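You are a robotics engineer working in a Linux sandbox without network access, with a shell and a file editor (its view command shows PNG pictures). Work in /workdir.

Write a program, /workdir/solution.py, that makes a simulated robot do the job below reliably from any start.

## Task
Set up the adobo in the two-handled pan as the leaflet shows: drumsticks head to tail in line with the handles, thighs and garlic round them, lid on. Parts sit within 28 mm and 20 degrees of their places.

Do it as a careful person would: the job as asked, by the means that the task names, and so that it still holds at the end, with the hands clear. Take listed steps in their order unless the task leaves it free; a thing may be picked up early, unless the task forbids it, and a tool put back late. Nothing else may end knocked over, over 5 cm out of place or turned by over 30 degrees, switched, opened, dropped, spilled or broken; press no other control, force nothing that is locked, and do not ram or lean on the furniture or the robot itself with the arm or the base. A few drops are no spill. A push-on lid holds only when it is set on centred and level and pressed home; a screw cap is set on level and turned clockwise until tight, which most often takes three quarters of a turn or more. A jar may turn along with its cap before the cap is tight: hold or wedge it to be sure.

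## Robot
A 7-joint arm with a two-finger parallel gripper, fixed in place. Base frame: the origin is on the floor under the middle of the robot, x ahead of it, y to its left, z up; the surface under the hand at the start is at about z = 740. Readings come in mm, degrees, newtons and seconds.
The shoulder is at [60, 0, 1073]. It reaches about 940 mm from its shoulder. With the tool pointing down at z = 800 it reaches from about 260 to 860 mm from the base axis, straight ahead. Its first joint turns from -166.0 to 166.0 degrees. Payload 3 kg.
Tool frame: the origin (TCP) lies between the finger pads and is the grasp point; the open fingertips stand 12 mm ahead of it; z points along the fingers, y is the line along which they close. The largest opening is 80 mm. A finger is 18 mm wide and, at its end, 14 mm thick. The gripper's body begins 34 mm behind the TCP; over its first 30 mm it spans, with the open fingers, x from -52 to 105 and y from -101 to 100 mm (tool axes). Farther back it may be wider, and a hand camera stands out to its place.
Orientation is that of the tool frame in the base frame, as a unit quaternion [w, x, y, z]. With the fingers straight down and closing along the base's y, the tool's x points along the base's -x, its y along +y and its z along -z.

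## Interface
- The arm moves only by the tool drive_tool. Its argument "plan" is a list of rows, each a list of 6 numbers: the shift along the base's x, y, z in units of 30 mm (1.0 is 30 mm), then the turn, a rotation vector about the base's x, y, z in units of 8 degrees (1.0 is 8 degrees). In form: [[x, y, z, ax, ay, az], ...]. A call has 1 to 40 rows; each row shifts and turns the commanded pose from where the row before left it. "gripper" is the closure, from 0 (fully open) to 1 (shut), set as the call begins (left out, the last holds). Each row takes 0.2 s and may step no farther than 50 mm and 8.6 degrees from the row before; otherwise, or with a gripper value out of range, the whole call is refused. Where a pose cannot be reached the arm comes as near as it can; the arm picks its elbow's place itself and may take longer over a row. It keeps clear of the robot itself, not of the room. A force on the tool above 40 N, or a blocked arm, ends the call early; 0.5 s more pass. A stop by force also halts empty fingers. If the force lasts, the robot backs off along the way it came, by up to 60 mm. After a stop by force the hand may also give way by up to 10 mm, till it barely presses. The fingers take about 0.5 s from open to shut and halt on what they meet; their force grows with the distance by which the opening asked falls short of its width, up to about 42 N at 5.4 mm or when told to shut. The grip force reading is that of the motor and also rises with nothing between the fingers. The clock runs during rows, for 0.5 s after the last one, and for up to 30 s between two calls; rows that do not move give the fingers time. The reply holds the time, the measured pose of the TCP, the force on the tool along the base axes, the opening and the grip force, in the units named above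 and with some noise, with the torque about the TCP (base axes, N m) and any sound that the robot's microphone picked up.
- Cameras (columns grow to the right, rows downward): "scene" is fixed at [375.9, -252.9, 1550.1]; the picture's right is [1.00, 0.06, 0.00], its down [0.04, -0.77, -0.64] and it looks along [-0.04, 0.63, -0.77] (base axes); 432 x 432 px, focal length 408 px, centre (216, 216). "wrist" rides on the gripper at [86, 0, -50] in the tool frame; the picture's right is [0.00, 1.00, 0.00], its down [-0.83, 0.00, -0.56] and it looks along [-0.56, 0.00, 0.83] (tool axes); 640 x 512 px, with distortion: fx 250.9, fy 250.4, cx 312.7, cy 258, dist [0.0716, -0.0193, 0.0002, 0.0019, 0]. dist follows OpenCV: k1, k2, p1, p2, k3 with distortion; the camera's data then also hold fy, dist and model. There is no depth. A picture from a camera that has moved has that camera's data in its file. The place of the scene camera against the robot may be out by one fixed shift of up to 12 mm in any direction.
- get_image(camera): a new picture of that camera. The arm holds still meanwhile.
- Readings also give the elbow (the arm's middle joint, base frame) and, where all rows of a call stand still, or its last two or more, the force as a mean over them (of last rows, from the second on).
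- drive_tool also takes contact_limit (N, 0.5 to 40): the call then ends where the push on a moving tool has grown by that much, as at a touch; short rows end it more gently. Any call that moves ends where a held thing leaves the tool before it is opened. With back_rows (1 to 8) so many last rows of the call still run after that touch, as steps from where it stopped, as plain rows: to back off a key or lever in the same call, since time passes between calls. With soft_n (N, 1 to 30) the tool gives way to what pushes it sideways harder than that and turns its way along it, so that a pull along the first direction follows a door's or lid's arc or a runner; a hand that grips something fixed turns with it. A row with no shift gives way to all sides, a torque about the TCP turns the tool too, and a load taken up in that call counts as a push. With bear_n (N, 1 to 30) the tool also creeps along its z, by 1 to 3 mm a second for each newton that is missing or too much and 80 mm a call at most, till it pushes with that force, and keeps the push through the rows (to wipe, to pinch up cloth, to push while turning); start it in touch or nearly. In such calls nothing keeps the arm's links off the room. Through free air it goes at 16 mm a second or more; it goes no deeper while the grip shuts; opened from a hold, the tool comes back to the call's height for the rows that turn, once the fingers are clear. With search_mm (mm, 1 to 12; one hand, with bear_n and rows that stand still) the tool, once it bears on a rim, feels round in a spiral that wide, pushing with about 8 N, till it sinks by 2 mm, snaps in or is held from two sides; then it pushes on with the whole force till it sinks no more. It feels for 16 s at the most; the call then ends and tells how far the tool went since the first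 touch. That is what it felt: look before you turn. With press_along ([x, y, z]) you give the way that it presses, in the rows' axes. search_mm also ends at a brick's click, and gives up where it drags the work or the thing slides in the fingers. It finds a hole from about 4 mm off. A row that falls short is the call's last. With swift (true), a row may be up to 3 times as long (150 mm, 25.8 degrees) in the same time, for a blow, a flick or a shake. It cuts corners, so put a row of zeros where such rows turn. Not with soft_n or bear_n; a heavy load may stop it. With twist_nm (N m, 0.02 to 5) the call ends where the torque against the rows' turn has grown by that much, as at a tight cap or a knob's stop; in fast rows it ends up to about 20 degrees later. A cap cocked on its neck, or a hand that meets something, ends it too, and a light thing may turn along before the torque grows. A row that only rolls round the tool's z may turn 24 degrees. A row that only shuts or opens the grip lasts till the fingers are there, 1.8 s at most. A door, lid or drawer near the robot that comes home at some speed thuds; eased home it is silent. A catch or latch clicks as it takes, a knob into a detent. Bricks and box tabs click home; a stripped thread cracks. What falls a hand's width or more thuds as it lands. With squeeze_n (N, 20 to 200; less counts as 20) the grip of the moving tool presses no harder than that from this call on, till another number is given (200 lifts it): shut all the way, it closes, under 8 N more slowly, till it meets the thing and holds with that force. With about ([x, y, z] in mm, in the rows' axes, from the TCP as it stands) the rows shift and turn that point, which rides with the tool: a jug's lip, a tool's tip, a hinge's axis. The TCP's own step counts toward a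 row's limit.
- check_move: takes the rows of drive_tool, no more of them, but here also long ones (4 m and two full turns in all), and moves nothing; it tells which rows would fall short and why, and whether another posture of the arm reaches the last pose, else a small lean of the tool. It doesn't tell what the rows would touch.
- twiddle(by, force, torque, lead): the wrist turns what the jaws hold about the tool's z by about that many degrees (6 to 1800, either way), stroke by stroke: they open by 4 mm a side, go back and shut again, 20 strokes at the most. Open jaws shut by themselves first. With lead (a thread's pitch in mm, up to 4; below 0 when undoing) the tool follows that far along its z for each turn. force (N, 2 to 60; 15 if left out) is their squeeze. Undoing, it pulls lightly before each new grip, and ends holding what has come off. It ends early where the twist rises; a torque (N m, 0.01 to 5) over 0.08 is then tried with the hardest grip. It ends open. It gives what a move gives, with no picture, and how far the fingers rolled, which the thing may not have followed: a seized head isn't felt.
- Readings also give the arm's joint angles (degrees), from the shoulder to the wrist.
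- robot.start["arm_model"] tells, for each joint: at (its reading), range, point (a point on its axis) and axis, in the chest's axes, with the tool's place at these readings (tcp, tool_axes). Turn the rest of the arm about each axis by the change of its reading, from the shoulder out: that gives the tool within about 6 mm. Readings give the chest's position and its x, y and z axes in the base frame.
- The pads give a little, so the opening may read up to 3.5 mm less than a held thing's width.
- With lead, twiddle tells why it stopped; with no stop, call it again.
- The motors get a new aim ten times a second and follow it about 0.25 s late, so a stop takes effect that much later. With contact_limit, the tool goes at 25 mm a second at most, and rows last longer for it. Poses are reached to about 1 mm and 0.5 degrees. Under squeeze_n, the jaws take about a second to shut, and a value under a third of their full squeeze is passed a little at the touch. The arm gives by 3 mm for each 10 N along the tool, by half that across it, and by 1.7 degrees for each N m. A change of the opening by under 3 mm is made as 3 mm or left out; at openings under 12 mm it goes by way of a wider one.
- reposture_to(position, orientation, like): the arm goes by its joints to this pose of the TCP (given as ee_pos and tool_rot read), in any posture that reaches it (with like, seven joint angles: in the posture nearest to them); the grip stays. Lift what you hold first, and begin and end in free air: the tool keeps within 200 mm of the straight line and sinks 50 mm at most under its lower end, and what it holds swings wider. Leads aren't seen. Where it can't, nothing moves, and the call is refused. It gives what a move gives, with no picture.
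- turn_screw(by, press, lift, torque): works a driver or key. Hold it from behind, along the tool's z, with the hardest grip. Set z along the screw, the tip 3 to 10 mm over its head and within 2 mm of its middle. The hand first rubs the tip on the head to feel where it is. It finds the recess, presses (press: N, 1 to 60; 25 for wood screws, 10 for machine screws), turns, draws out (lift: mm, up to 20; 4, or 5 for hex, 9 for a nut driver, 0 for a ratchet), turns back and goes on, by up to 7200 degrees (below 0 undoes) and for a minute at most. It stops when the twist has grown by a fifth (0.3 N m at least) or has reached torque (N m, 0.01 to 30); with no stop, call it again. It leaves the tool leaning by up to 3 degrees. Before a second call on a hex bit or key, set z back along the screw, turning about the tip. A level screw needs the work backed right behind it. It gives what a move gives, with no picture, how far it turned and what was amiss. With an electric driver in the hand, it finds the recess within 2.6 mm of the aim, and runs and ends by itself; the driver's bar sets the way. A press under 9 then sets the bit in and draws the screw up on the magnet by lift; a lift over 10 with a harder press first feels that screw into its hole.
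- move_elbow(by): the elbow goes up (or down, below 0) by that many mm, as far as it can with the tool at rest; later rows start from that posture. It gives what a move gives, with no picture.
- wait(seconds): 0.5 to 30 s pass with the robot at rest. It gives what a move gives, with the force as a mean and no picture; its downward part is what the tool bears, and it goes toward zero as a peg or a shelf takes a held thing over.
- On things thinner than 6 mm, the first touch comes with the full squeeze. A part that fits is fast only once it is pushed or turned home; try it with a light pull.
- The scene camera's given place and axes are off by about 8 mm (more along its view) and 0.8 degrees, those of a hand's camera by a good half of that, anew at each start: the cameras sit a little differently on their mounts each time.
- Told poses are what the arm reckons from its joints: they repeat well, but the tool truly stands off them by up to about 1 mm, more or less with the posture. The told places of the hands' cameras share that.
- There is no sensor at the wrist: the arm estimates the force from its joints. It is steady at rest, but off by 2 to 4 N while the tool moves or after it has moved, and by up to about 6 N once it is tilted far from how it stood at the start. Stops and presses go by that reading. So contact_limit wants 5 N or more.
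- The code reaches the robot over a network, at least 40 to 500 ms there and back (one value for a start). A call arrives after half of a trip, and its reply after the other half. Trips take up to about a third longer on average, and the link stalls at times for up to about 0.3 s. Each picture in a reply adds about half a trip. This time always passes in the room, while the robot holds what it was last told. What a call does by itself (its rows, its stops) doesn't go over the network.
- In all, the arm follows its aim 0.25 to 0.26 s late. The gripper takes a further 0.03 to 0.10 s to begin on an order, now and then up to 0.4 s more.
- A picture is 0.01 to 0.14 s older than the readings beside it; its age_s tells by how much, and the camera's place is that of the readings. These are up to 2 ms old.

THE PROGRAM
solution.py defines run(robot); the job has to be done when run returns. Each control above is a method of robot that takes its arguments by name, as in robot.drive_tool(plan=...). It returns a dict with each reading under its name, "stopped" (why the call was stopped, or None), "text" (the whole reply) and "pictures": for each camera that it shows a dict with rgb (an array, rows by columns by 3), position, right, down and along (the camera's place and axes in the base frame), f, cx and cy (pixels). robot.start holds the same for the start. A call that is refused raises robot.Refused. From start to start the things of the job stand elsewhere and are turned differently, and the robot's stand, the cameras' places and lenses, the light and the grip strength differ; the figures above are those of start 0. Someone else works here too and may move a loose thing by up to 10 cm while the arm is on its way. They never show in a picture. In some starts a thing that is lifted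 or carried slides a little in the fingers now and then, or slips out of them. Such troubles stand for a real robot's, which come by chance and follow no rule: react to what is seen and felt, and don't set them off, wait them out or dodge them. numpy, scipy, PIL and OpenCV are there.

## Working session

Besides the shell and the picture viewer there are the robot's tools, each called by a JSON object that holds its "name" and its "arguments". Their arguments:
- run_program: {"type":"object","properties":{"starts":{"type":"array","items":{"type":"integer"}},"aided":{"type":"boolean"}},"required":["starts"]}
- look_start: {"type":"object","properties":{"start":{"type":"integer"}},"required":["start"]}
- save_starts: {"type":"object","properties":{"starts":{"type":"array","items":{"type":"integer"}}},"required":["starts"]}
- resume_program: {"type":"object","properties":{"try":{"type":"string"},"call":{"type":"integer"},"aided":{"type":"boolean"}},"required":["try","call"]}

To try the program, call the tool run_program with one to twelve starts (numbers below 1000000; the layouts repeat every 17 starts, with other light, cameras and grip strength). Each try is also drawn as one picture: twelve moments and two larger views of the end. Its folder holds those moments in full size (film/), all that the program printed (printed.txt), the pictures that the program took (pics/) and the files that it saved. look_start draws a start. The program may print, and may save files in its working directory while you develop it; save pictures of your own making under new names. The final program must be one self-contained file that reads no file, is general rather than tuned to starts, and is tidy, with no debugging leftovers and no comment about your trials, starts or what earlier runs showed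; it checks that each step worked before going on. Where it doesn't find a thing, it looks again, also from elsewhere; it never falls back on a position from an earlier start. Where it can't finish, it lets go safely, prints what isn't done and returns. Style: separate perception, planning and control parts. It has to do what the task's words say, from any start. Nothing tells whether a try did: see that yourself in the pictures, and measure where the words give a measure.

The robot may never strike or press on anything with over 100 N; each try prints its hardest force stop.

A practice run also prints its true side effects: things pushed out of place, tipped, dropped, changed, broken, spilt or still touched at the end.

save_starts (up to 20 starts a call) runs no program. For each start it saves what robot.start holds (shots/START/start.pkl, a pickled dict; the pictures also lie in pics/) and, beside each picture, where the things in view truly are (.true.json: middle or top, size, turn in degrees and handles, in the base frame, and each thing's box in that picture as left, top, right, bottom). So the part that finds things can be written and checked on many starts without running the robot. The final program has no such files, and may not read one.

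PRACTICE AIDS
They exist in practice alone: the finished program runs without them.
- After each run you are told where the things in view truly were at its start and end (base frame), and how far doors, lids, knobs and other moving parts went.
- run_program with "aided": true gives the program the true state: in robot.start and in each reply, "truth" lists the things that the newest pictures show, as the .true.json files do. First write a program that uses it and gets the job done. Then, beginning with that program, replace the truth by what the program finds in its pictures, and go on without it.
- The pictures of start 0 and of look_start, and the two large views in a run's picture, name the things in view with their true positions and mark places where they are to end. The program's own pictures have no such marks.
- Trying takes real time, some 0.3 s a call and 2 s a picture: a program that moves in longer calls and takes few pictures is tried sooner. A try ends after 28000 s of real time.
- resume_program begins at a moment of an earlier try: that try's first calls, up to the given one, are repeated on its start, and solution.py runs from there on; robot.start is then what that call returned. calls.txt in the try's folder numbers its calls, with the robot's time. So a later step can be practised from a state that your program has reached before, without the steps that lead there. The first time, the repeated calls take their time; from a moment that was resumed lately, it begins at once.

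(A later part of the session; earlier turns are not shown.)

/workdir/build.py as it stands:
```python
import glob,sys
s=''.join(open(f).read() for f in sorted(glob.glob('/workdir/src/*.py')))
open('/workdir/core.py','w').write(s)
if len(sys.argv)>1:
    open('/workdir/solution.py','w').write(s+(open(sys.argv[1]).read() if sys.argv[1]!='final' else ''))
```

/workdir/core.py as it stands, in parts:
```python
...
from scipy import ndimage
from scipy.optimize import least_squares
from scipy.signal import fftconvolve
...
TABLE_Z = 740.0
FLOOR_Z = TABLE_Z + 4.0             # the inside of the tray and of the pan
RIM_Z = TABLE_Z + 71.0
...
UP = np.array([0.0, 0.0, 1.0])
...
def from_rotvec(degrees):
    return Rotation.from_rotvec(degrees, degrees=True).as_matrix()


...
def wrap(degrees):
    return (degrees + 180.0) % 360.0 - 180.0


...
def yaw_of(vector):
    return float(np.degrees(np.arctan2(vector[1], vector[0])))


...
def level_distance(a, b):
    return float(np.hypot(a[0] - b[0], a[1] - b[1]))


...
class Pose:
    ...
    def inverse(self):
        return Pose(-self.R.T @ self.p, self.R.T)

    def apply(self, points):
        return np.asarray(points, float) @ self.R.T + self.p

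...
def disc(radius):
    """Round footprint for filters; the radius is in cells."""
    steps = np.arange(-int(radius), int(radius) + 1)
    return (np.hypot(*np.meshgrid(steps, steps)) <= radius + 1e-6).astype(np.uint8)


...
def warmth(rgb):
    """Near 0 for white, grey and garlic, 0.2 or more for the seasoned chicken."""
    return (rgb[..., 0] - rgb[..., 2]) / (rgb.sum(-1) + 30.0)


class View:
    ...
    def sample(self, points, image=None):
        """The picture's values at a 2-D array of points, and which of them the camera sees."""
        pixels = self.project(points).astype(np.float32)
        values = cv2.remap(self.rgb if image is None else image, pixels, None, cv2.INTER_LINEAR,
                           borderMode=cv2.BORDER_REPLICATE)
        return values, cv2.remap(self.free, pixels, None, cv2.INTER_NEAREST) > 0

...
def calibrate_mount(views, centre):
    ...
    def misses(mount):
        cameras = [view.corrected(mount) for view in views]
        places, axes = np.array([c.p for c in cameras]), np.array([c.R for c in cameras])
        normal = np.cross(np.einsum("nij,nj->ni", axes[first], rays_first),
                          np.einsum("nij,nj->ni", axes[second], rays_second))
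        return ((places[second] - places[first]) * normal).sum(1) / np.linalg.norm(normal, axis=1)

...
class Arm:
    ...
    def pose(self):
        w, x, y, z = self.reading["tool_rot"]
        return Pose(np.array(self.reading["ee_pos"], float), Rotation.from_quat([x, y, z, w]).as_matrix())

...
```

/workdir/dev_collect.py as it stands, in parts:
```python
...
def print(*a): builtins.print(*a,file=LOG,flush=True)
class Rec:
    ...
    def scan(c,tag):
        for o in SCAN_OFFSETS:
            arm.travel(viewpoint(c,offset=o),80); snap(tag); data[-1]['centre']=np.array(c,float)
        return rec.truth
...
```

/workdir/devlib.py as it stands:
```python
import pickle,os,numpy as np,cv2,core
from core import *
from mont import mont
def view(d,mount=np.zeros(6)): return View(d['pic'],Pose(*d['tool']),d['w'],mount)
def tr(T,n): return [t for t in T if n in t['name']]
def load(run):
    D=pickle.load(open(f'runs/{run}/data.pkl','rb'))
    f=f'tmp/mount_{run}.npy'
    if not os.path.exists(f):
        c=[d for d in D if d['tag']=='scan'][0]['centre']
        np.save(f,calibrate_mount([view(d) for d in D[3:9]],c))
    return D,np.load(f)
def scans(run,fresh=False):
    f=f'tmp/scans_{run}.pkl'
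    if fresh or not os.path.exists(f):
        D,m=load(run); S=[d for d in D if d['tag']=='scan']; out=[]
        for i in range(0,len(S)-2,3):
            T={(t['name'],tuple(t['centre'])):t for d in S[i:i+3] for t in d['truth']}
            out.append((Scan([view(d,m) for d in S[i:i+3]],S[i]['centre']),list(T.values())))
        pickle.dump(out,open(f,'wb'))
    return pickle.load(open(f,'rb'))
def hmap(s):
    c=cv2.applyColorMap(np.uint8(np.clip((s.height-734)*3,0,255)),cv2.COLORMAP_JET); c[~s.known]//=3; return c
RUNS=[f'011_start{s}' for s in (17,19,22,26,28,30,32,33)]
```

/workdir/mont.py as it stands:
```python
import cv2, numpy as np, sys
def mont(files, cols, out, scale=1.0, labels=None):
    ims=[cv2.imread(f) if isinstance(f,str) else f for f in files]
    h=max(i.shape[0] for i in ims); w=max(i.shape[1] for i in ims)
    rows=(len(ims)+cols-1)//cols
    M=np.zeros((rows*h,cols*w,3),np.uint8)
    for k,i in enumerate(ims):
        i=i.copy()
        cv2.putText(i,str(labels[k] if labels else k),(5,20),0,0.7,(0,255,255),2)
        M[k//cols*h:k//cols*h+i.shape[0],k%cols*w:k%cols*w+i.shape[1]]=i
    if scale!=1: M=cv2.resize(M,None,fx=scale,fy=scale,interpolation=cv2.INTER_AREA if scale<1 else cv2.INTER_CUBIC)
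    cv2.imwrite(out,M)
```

View /workdir/tmp/a.png

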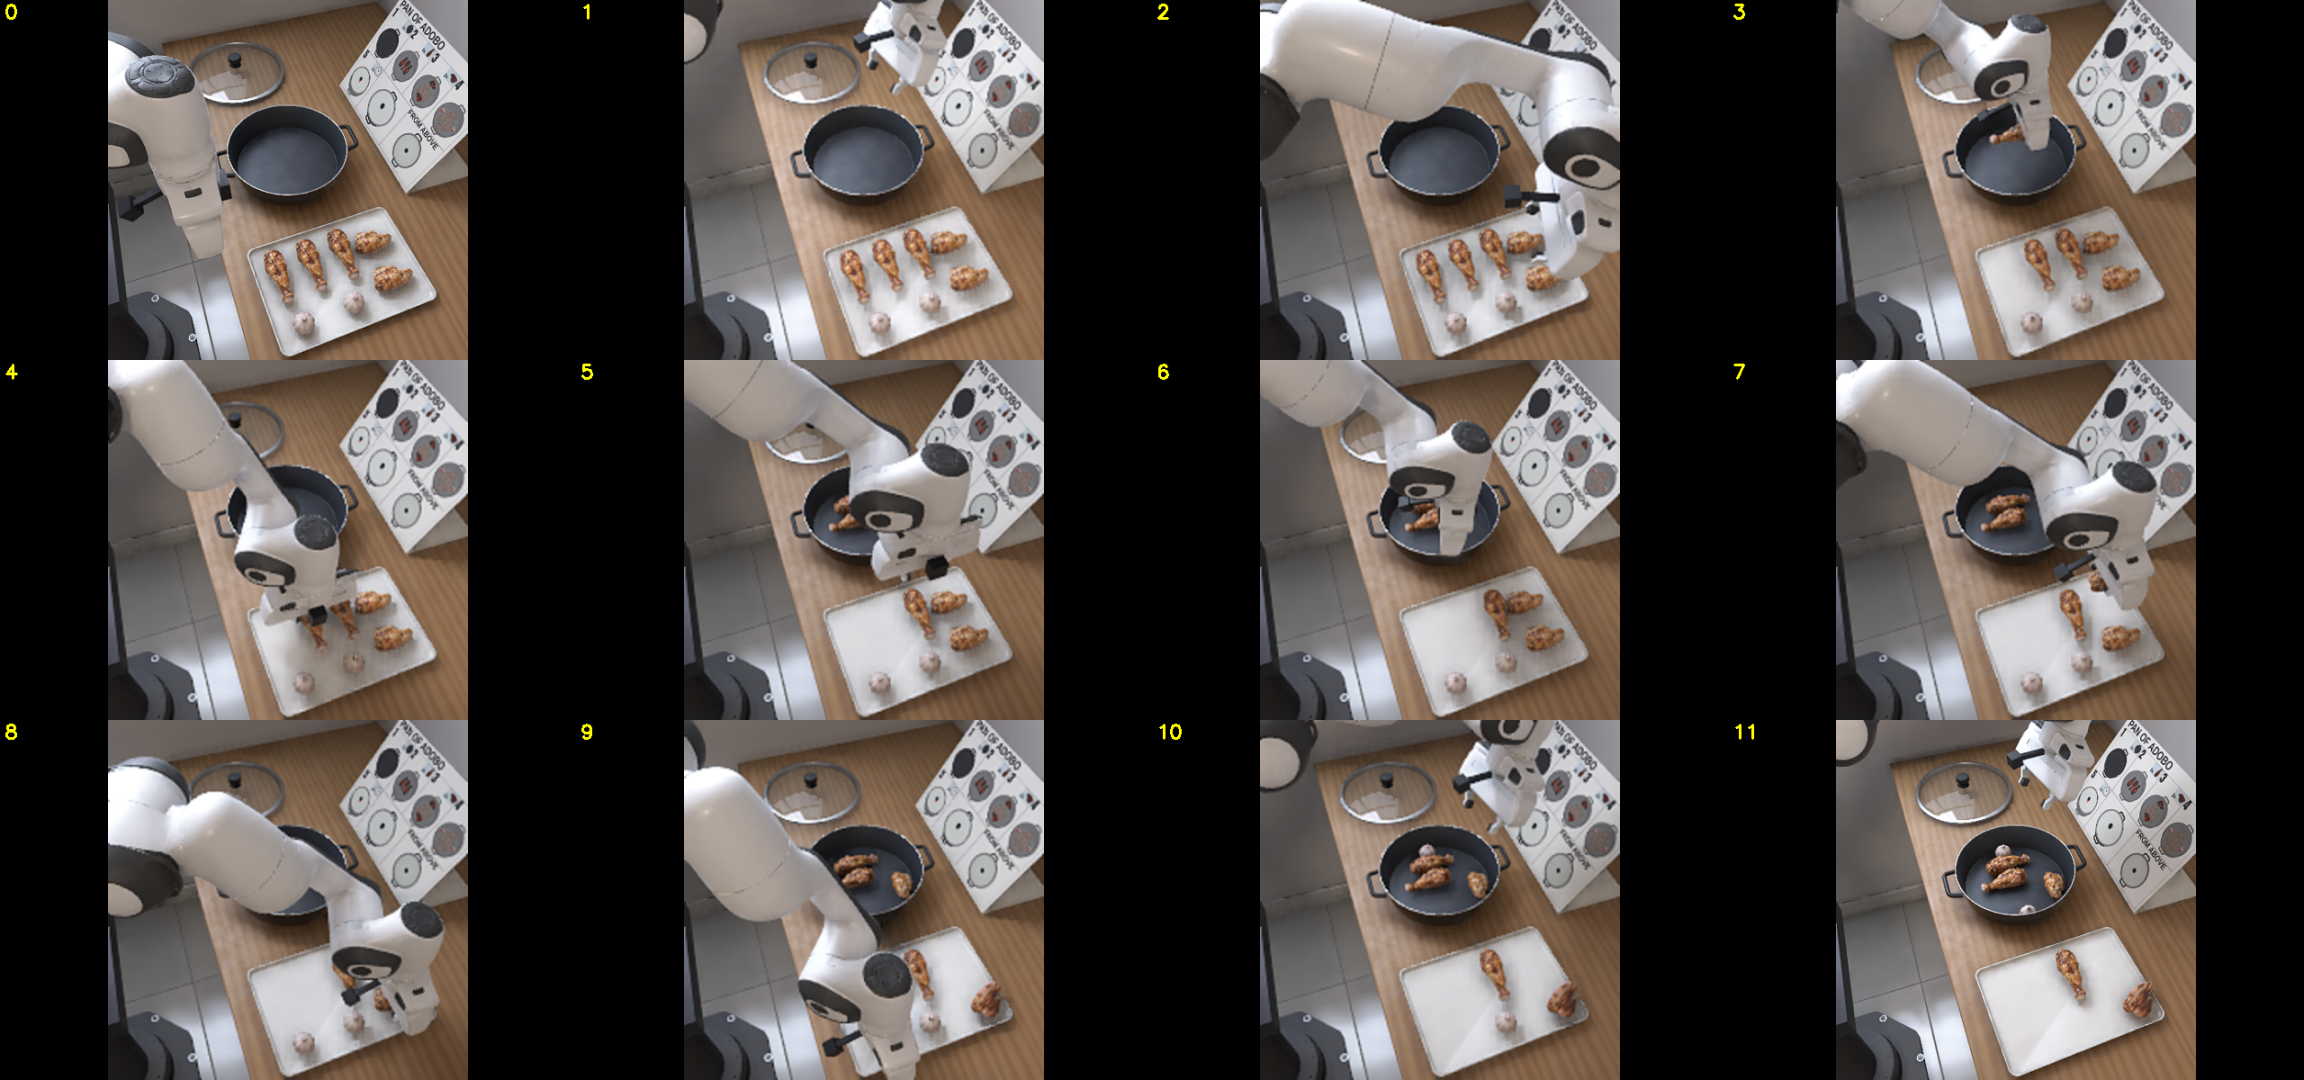

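```bash
cd /workdir && cat > src/25_shapes.py <<'EOF'


class Shape:
    """A piece of food as a skin of points round its middle, lying as it does on the tray.

    Each section is (place on the long axis, left, right, bottom, top, where the top is highest).
    `rolls` are the turns about the long axis at which the piece can come to rest."""

    def __init__(self, name, sections, rolls, standing=False):
        self.name, self.rolls, self.standing = name, rolls, standing
        table = np.array(sections, float)
        along = np.interp(np.linspace(0, len(table) - 1, 12 * len(table)), np.arange(len(table)), table[:, 0])
        left, right, bottom, top, ridge = PchipInterpolator(table[:, 0], table[:, 1:])(along).T[..., None]
        angle = np.linspace(0.0, 2 * np.pi, 120, endpoint=False)
        across, up = (np.sign(v) * np.abs(v) ** (1.0 if standing else 0.9) for v in (np.cos(angle), np.sin(angle)))
        middle = (left + right) / 2
        y = middle + (right - middle) * across + (ridge - middle) * np.maximum(up, 0) ** 2
        skin = np.stack(np.broadcast_arrays(along[:, None], y, (top + bottom + (top - bottom) * up) / 2), -1)
        normals = np.cross(np.roll(skin, -1, 1) - np.roll(skin, 1, 1), np.gradient(skin, axis=0))
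        order = [1, 2, 0] if standing else [0, 1, 2]
        self.skin = skin.reshape(-1, 3)[:, order]
        self.rest_height = np.ptp(self.skin[:, 2]) / 2
        self.skin[:, 2] -= self.skin[:, 2].min() + self.rest_height
        self.skin_normals = (normals / np.linalg.norm(normals, axis=-1, keepdims=True)).reshape(-1, 3)[:, order]
        self.points, self.normals = self._thinned(2.6)
        self.balance = np.average(skin.mean(1)[:, order], 0, ((right - left) * (top - bottom))[:, 0] * np.gradient(along))
        self.balance[2] -= self.rest_height
        self._tree = cKDTree(self.points)

    def _thinned(self, spacing):
        tree, wanted = cKDTree(self.skin), np.ones(len(self.skin), bool)
        for index in range(len(self.skin)):
            if wanted[index]:
                wanted[tree.query_ball_point(self.skin[index], spacing)] = False
                wanted[index] = True
        return self.skin[wanted], self.skin_normals[wanted]

    def depth(self, points):
        """How far points in the shape's own frame lie under its skin; negative outside."""
        distance, nearest = self._tree.query(points)
        return distance * np.sign(((self.points[nearest] - points) * self.normals[nearest]).sum(-1))


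DRUMSTICK = Shape("drumstick", [  # the bone points along +x
    (-61, -3, 1, 15, 19, -1), (-58, -13, 11, 7, 29, -4), (-52, -18, 16, 2, 33, -2), (-42, -20, 20, 1, 36, 0),
    (-30, -23, 21, 0, 38, -1), (-18, -23, 21, 0, 38, -1), (-6, -20, 18, 1, 36, -2), (6, -15, 17, 2, 33, 0),
    (18, -11, 15, 2, 30, 2), (30, -9, 10, 2, 24, 2), (39, -9, 9, 2, 21, 0), (48, -13, 11, 0, 22, 1),
    (55, -10, 9, 2, 19, 1), (60, -2, 2, 8, 12, 0)], rolls=(0, 80, -80, 125, -125, 180))
THIGH = Shape("thigh", [  # the narrow end points along +x
    (-45, -11, -8, 12, 15, -9), (-42, -18, -1, 5, 23, -7), (-36, -20, 13, 1, 27, -11), (-26, -25, 25, 0, 30, -9),
    (-12, -27, 26, 0, 32, -8), (0, -26, 23, 0, 33, -9), (12, -26, 18, 0, 30, -10), (20, -24, 7, 1, 30, -9),
    (30, -21, 4, 1, 26, -8), (40, -13, 1, 3, 20, -7), (45, -7, -4, 9, 12, -6)], rolls=(0, 160, -160))
GARLIC = Shape("garlic", [(z, -r, r, -r, r, 0) for z, r in (
    (0, 1), (0.5, 8), (4, 16), (9, 20), (15, 21.3), (21, 19), (26, 15), (30, 10), (33, 5.5), (37, 3.5), (40, 2.5),
    (41, 0.5))], rolls=(0, 60, 110), standing=True)


@dataclass(eq=False)
class Piece:
    """A piece of food where it was seen."""
    shape: Shape
    pose: Pose
    match: float = 1.0

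    @property
    def tilt(self):
        return float(np.degrees(np.arccos(np.clip(self.pose.R[2, 2], -1, 1))))

    @property
    def points(self):
        return self.pose.apply(self.shape.points)

    def overlap(self, other):
        """Share of this piece's skin that lies well within the other piece, or close to its skin."""
        return float(np.mean(other.shape.depth(other.pose.inverse().apply(self.points)) > -1.0))
EOF
sed -i 's/^from scipy.optimize import least_squares/from scipy.interpolate import PchipInterpolator\n&/' src/10_base.py
cat > src/40_pieces.py <<'EOF'


# ======================================================================================
# Perception: the pieces of food
# ======================================================================================

def _grain(view, neutral):
    """The fine light and dark pattern of the chicken in a picture, and zero elsewhere."""
    rgb = cv2.GaussianBlur(view.rgb.astype(np.float32), (0, 0), 1.1)
    meat = (cv2.GaussianBlur(warmth(rgb), (0, 0), 1.5) > neutral + 0.08).astype(np.float32)
    meat = cv2.erode(cv2.morphologyEx(meat, cv2.MORPH_CLOSE, disc(2)), disc(1))
    shade = np.log(rgb[..., 1] + 12)
    around = cv2.GaussianBlur(shade * meat, (0, 0), 4.0) / (cv2.GaussianBlur(meat, (0, 0), 4.0) + 1e-3)
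    return ((shade - around) * meat).clip(-0.3, 0.3)


class PieceFitter:
    """Fits the known shapes to one scan. Many poses are handled at once, as arrays R and p."""

    def __init__(self, scan, patterns):
        self.scan, self.grid, self.patterns = scan, scan.grid, patterns
        tint = cv2.GaussianBlur(warmth(scan.colour), (0, 0), 1.0)
        neutral = min(np.percentile(tint[scan.in_view], 12), 0.07)
        self.height = cv2.GaussianBlur(ndimage.median_filter(scan.height, 3), (0, 0), 0.7)
        self.raised = self.height > FLOOR_Z + 7.0
        self.meat = ndimage.binary_closing(tint > neutral + 0.085, disc(2))
        self.outside = {}
        for is_meat, mask in ((True, self.meat), (False, ~self.meat)):
            distance = cv2.GaussianBlur(ndimage.distance_transform_edt(~(mask & self.raised)), (0, 0), 1.0)
            self.outside[is_meat] = np.dstack([distance * self.grid.cell, *np.gradient(distance)[::-1]])
        self.grains = [_grain(view, neutral) for view in scan.views]

    def pieces(self):
        """The pieces that the scan shows, the surest first."""
        fits = []
        for top, is_meat in self._tops():
            for shape in (DRUMSTICK, THIGH) if is_meat else (GARLIC,):
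                fits.append(self._fit(shape, top))
        pieces = []
        for piece in sorted(fits, key=lambda fit: -fit.match):
            if piece.match > self.LEAST and all(max(piece.overlap(p), p.overlap(piece)) < 0.2 for p in pieces):
                pieces.append(piece)
        return pieces

    LEAST = 0.2

    def pattern_of(self, piece):
        """The grain at each point of the piece's skin, zero where it is out of sight."""
        grain, weight = self._grain_at(piece.shape, piece.pose.R[None], piece.pose.p[None])
        return (grain * np.minimum(2 * weight, 1))[0]

    def _tops(self):
        """Summits of the height map, and whether each has the colour of chicken."""
        for is_meat, mask in ((True, self.meat), (False, ~self.meat)):
            usable = mask & self.scan.in_view & (self.height < RIM_Z + 25.0)
            mound = cv2.GaussianBlur(np.where(usable, self.height - FLOOR_Z, 0.0), (0, 0), 3.5)
            solid = cv2.GaussianBlur((usable & self.scan.known & self.raised).astype(float), (0, 0), 5.0)
            summits = (mound >= ndimage.maximum_filter(mound, footprint=disc(9))) & (mound > 17.0) & (solid > 0.35)
            for row, column in sorted(zip(*np.nonzero(summits)), key=lambda cell: -solid[cell])[:14]:
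                yield np.array([self.grid.x[row, column], self.grid.y[row, column], self.height[row, column]]), is_meat

    def _fit(self, shape, top):
        pitches = (0,) if shape.standing else (0, 18, -18)
        R = Rotation.from_euler("ZYX", list(product(range(0, 360, 20), pitches, shape.rolls)), degrees=True).as_matrix()
        skin = shape.points[::4] @ R.transpose(0, 2, 1)
        crown = np.exp((skin[..., 2] - skin[..., 2].max(1, keepdims=True)) / 3.0)
        p = top - (skin * crown[..., None]).sum(1) / crown.sum(1)[:, None] - 2.0 * UP
        for keep, thinning, rounds, slack in ((len(R), 8, 3, 7.0), (60, 3, 6, 4.0), (16, 1, 5, 2.5)):
            best = np.argsort(-self._match(shape, R, p, slice(None, None, 4), slack))[:keep]
            R, p = R[best], p[best]
            for _ in range(rounds):
                R, p = self._settle(shape, R, p, slice(None, None, thinning), slack)
        match = self._match(shape, R, p, slice(None), 2.5)
        return Piece(shape, Pose(p[match.argmax()], R[match.argmax()]), float(match.max()))

    def _compare(self, shape, R, p, part):
        """The skin's points and normals, their weights seen from above, how far the scanned surface
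        lies over them, and how far and which way they lie outside the patch of their colour."""
        points = shape.points[part] @ R.transpose(0, 2, 1) + p[:, None]
        normals = shape.normals[part] @ R.transpose(0, 2, 1)
        row, column, inside = self.grid.index(points)
        facing = np.where(normals[..., 2] > 0.2, normals[..., 2], 0.0) * (inside & self.scan.in_view[row, column])
        gap = (self.height[row, column] - points[..., 2]) * np.maximum(normals[..., 2], 0.2)
        return points, normals, facing, self.scan.known[row, column], gap, self.outside[not shape.standing][row, column]

    def _match(self, shape, R, p, part, slack):
        """About 1 where the scan shows the whole upper side of the shape, 0 or less where it does not."""
        points, normals, facing, known, gap, outside = self._compare(shape, R, p, part)
        close = np.exp(-0.5 * (gap / slack) ** 2)
        merit = np.where(known, close - (1 - close) * np.where(gap < 0, 1.0, 0.4), 0.4 * close)
        merit = np.where(outside[..., 0] > slack, np.where(gap > 3 * slack, -0.3, -1.0), merit)
        sunk = np.maximum(TABLE_Z - 1.0 - points[..., 2].min(1), 0.0)
        return (merit * facing).sum(1) / (0.27 * points.shape[1]) - 0.03 * sunk

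    def _settle(self, shape, R, p, part, slack):
        """One Gauss-Newton step toward the scanned heights and into the patch of the right colour."""
        points, normals, facing, known, gap, outside = self._compare(shape, R, p, part)
        outward = np.dstack([outside[..., 1:], np.zeros_like(gap)])
        ways = np.concatenate([normals, outward], 1)
        misses = np.concatenate([gap, -outside[..., 0]], 1)
        weights = np.concatenate([facing * np.where(known, 1.0, 0.15), 0.5 * (facing > 0) * (outside[..., 0] > 1)], 1)
        weights = weights / (1 + (misses / (1.5 * slack)) ** 2) ** 2
        slopes = np.concatenate([ways, np.cross(np.tile(points - p[:, None], (1, 2, 1)), ways)], -1)
        weighted = (slopes * weights[..., None]).transpose(0, 2, 1)
        damping = np.diag([0.002] * 3 + [1.0] * 3) * points.shape[1]
        step = np.linalg.solve(weighted @ slopes + damping, weighted @ misses[..., None])[..., 0]
        return Rotation.from_rotvec(step[:, 3:]).as_matrix() @ R, p + step[:, :3]

    def _grain_at(self, shape, R, p):
        """The grain that the views show at the skin's points, and how squarely they see them."""
        points = shape.points @ R.transpose(0, 2, 1) + p[:, None]
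        normals = shape.normals @ R.transpose(0, 2, 1)
        total, weight = 0.0, 1e-6
        for view, grain in zip(self.scan.views, self.grains):
            values, seen = view.sample(points, grain)
            sight = view.camera.p - p
            square = np.einsum("nij,nj->ni", normals, sight / np.linalg.norm(sight, axis=1)[:, None])
            share = np.maximum(square - 0.3, 0.0) * seen
            total, weight = total + values * share, weight + share
        return total / weight, weight / len(self.grains)
EOF
python3 build.py; cat > t_fit.py <<'EOF'
from devlib import *
import time,sys
KIND={'k':DRUMSTICK,'h':THIGH,'d':GARLIC}
def draw(s,pcs,scale=2):
    im=cv2.resize(np.uint8(s.colour[...,::-1]),None,fx=scale,fy=scale,interpolation=cv2.INTER_CUBIC)
    f=lambda X:np.int32(((X[...,:2]-s.grid.origin)/s.grid.cell+.5)*scale)
    for p in pcs:
        m=np.zeros(im.shape[:2],np.uint8); u=f(p.pose.apply(p.shape.skin)); u=u[((u>=0)&(u<len(m))).all(1)]; m[u[:,1],u[:,0]]=1; m=cv2.morphologyEx(m,cv2.MORPH_CLOSE,disc(3))
        cv2.drawContours(im,cv2.findContours(m,0,1)[0],-1,{'d':(0,255,0),'t':(255,255,0),'g':(255,0,255)}[p.shape.name[0]],1)
        cv2.line(im,f(p.pose.p),f(p.pose.apply([0,0,25])),(0,0,255),2)
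    return im[::-1].copy()
def compare(s,T,pcs,rows,tag):
    used=set()
    for t in tr(T,'chicken')+tr(T,'garlic'):
        sh=KIND[t['name'][-1]]; d=level_distance(t['centre'],s.grid.centre)
        c=[p for p in pcs if level_distance(p.pose.p,t['centre'])<22 and abs(p.pose.p[2]-t['centre'][2])<15]
        if not c:
            if d<170: print(tag,'MISSED',sh.name,round(d),t['tilt'],t['centre'])
            continue
        p=min(c,key=lambda p:level_distance(p.pose.p,t['centre'])); used.add(p)
        ey=wrap(yaw_of(p.pose.R[:,0])-t['yaw']) if not sh.standing else 0
        row=(sh.name,t['tilt'],p.tilt,*(p.pose.p-t['centre']),ey,p.match,d); 
        if p.shape is not sh: print(tag,'WRONG',p.shape.name,sh.name,np.round(row[1:],1),round(p.match,2)); continue
        rows.append(row)
        if d<170 and (abs(p.tilt-t['tilt'])>(14 if t['tilt']<10 else 30) or abs(ey)>10 or np.hypot(*row[3:5])>7): print(tag,'off',sh.name,np.round(row[1:7]),round(p.match,2))
    for p in pcs:
        if p not in used: print(tag,'FALSE',p.shape.name,p.pose.p.round(),round(p.match,2),round(level_distance(p.pose.p,s.grid.centre)))
def summary(rows):
    for n in ('drumstick','thigh','garlic'):
        for up in (True,False):
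            a=np.array([r[1:] for r in rows if r[0]==n and (r[1]<10)==up and r[-1]<170])
            if len(a): print(n,up,len(a),'tilt err',np.percentile(abs(a[:,1]-a[:,0]),[50,95]).round(1),'xy',np.percentile(np.hypot(a[:,2],a[:,3]),[50,95]).round(1),'z',np.percentile(a[:,4],[5,50,95]).round(1),'yaw',np.percentile(a[:,5],[2,50,98]).round(1),'match',np.percentile(a[:,6],[0,5,50]).round(2))
if __name__=='__main__':
    rows=[];t0=time.time();n=0
    for r in RUNS:
        pat={}
        for k,(s,T) in enumerate(scans(r)):
            if k not in (0,3,5,7): continue
            F=PieceFitter(s,pat); pcs=F.pieces(); n+=1
            if k==0 and hasattr(F,'learn'): F.learn(pcs)
            compare(s,T,pcs,rows,f'{r[-2:]}/{k}'); cv2.imwrite(f'tmp/fit_{r[-2:]}_{k}.png',draw(s,pcs))
    summary(rows); print((time.time()-t0)/n)
EOF
python3 -c "
from core import *
for s in (DRUMSTICK,THIGH,GARLIC): print(len(s.points),s.balance.round(1),s.rest_height,np.mean(np.maximum(s.normals[:,2],0)),np.mean(((s.points-s.points.mean(0))*s.normals).sum(1)>0))"; python3 t_fit.py
```

```text
1487 [-12.9  -0.4  -1.5] 19.0 0.2967709198214782 0.9663752521856086
1198 [-4.8 -4.3 -1.2] 16.498749445378408 0.3191409631154759 1.0
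622 [-0.  -0.  -5.2] 20.5 0.2918662566513509 1.0
17/0 FALSE garlic [409. 328. 796.] 0.26 164
17/3 off drumstick [ 1. 18. -2. -1. -1. -0.] 0.95
17/5 FALSE thigh [423. 234. 769.] 0.44 226
19/0 WRONG thigh drumstick [  2.  170.3  -8.8   1.1  -0.8  -4.5   0.9 138. ] 0.86
19/3 off drumstick [ 1. 15.  1. -2.  1.  1.] 0.96
19/5 WRONG thigh drumstick [ 3.000e+00  1.650e+01 -8.600e+00  1.610e+01 -2.000e-01  4.300e+00
  5.000e-01  2.706e+02] 0.47
19/5 FALSE garlic [443. 375. 793.] 0.37 145
22/0 off drumstick [ 3. 17. -0. -2.  0. -1.] 0.91
22/3 WRONG thigh drumstick [  1.  171.5  -3.7  -9.3  -1.   -6.8   0.9  39.1] 0.91
22/5 WRONG thigh drumstick [  1.  171.7  -3.9  -9.7  -1.2  -6.9   0.9  39.1] 0.87
22/7 FALSE garlic [253. 401. 798.] 0.23 170
26/0 FALSE garlic [387. 427. 791.] 0.21 154
26/3 FALSE drumstick [186. 443. 780.] 0.23 160
26/3 FALSE garlic [438. 459. 790.] 0.21 150
26/5 FALSE drumstick [185. 443. 781.] 0.26 160
26/7 off drumstick [171.  45.  -7.  -5.   4.   0.] 0.81
26/7 MISSED garlic 117 38 [405.0, 469.0, 788.0]
26/7 FALSE garlic [428. 450. 797.] 0.39 146
26/7 FALSE drumstick [187. 442. 781.] 0.25 159
28/0 FALSE garlic [461.  65. 796.] 0.2 167
28/7 off garlic [ 69. 147.   0.   5.  -8.   0.] 0.69
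28/7 FALSE garlic [367. 234. 793.] 0.27 145
28/7 FALSE garlic [568.  73. 801.] 0.26 134
30/3 WRONG thigh drumstick [  3.  165.4   9.4   4.6  -4.1  -2.5   0.9  27.3] 0.91
30/3 FALSE garlic [468. 138. 793.] 0.26 143
30/7 off garlic [  0. 120.  -0.  -1. -10.   0.] 0.44
30/7 FALSE drumstick [788.  96. 782.] 0.31 182
32/3 off drumstick [ 3. 20. -2.  1.  0.  1.] 0.89
32/3 WRONG thigh drumstick [  3.  168.3  -5.8 -10.5   0.3  -7.9   0.9  52.8] 0.9
32/3 FALSE thigh [418. 685. 785.] 0.47 185
32/5 off drumstick [ 3. 20. -2.  2.  1.  1.] 0.9
32/7 WRONG thigh drumstick [  3.   12.3  -3.8  13.5   0.7 171.2   0.7 228.9] 0.67
32/7 off garlic [101. 123.   7.  -4.   1.   0.] 0.71
33/3 FALSE garlic [484. 434. 790.] 0.34 159
33/5 WRONG thigh drumstick [  3.  169.1  -0.9  -8.9  -2.5  -2.4   0.8 121.4] 0.84
drumstick True 48 tilt err [ 2.6 16. ] xy [1.1 2.2] z [-1.5 -0.6  1.2] yaw [-1.3  0.   1.8] match [0.57 0.8  0.91]
drumstick False 20 tilt err [ 4.3 29.2] xy [1.1 2.5] z [-2.1 -0.3  2.2] yaw [-2.3  0.6  6.3] match [0.61 0.62 0.8 ]
thigh True 35 tilt err [ 8.2 11.6] xy [1.1 2.4] z [-3.2 -2.2 -0.5] yaw [-3.7 -2.4 -0.7] match [0.73 0.88 0.99]
thigh False 4 tilt err [0.9 2.3] xy [1.  2.5] z [-0.   0.4  2.4] yaw [-2.6 -1.9 -1.1] match [0.92 0.93 0.95]
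garlic True 20 tilt err [ 3.2 12.1] xy [0.9 1.7] z [-1.   0.8  1.7] yaw [0. 0. 0.] match [0.44 0.65 0.84]
garlic False 9 tilt err [ 6.7 55.7] xy [4.  7.4] z [-5.3  0.3  1.9] yaw [0. 0. 0.] match [0.65 0.66 0.7 ]
2.671405464410782
```

```bash
cd /workdir && cat > t_shape2.py <<'EOF'
from devlib import *
occ=pickle.load(open('tmp/occ.pkl','rb')); pts=pickle.load(open('tmp/pts.pkl','rb'))
th=np.linspace(0,2*np.pi,400)
def outline(p,e):
    y0,y1,z0,tl,tr_=p; c,s=np.cos(th),np.sin(th); c=np.sign(c)*abs(c)**e; s=np.sign(s)*abs(s)**e
    top=(tl+tr_)/2+(tr_-tl)/2*c
    return np.column_stack([(y0+y1)/2+(y1-y0)/2*c,z0+(top-z0)*(1+s)/2])
for n,e,xs in (('drum',.88,[-58,-52,-42,-30,-18,-6,6,18,30,39,48,54]),('thigh',.75,[-42,-36,-26,-12,0,12,20,30,40])):
    P=pts[n]
    for x in xs:
        o=occ[n][70+x].copy(); Q=P[abs(P[:,0]-x)<1.5]
        for j in range(71):
            q=Q[abs(Q[:,1]-(j-35))<1,2]
            if len(q)>20: o[j,int(round(np.percentile(q,55)-744))+1:]=False
        c=max(cv2.findContours(o.astype(np.uint8),cv2.RETR_EXTERNAL,cv2.CHAIN_APPROX_NONE)[0],key=len)[:,0,::-1]-[35,0.]
        p0=[c[:,0].min(),c[:,0].max(),c[:,1].min(),c[:,1].max(),c[:,1].max()]
        w=np.where(c[:,1]<(p0[2]+p0[3])/2,.1,1)
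        r=least_squares(lambda p:np.r_[w*cKDTree(outline(p,e)).query(c)[0],6*(p[:3]-np.array(p0[:3]))],p0,diff_step=1e-3,x_scale=1)
        print((x,*[int(v) for v in r.x.round()]),round(np.sqrt(np.mean(r.fun**2)),1),end=', ')
    print()
EOF
python3 t_shape2.py; python3 -c "
from mont import mont
mont(['tmp/fit_26_7.png','tmp/fit_28_7.png','tmp/fit_30_7.png','tmp/fit_32_7.png','tmp/fit_33_7.png','tmp/fit_19_7.png'],3,'tmp/a.png',0.9)"
```

```text
(-58, -13, 12, 6, 33, 24) 0.5, (-52, -18, 17, 0, 33, 31) 0.3, (-42, -20, 20, 0, 36, 37) 0.4, (-30, -23, 21, 0, 39, 37) 0.4, (-18, -23, 21, 0, 38, 38) 0.4, (-6, -20, 18, 0, 36, 35) 0.4, (6, -15, 17, 0, 34, 32) 0.5, (18, -11, 15, 0, 29, 29) 0.4, (30, -9, 10, 0, 20, 27) 0.5, (39, -9, 9, 0, 20, 21) 0.4, (48, -13, 11, 0, 20, 23) 0.3, (54, -8, 7, 4, 12, 18) 0.3, 
(-42, -18, -2, 5, 17, 27) 0.3, (-36, -20, 13, 0, 31, 19) 0.7, (-26, -25, 26, 0, 35, 20) 0.8, (-12, -27, 26, 0, 35, 24) 0.8, (0, -26, 23, 0, 36, 25) 0.7, (12, -26, 18, 0, 34, 23) 0.9, (20, -24, 6, 0, 30, 29) 0.5, (30, -21, 4, 0, 25, 26) 0.5, (40, -13, 1, 2, 20, 19) 0.2, 
```

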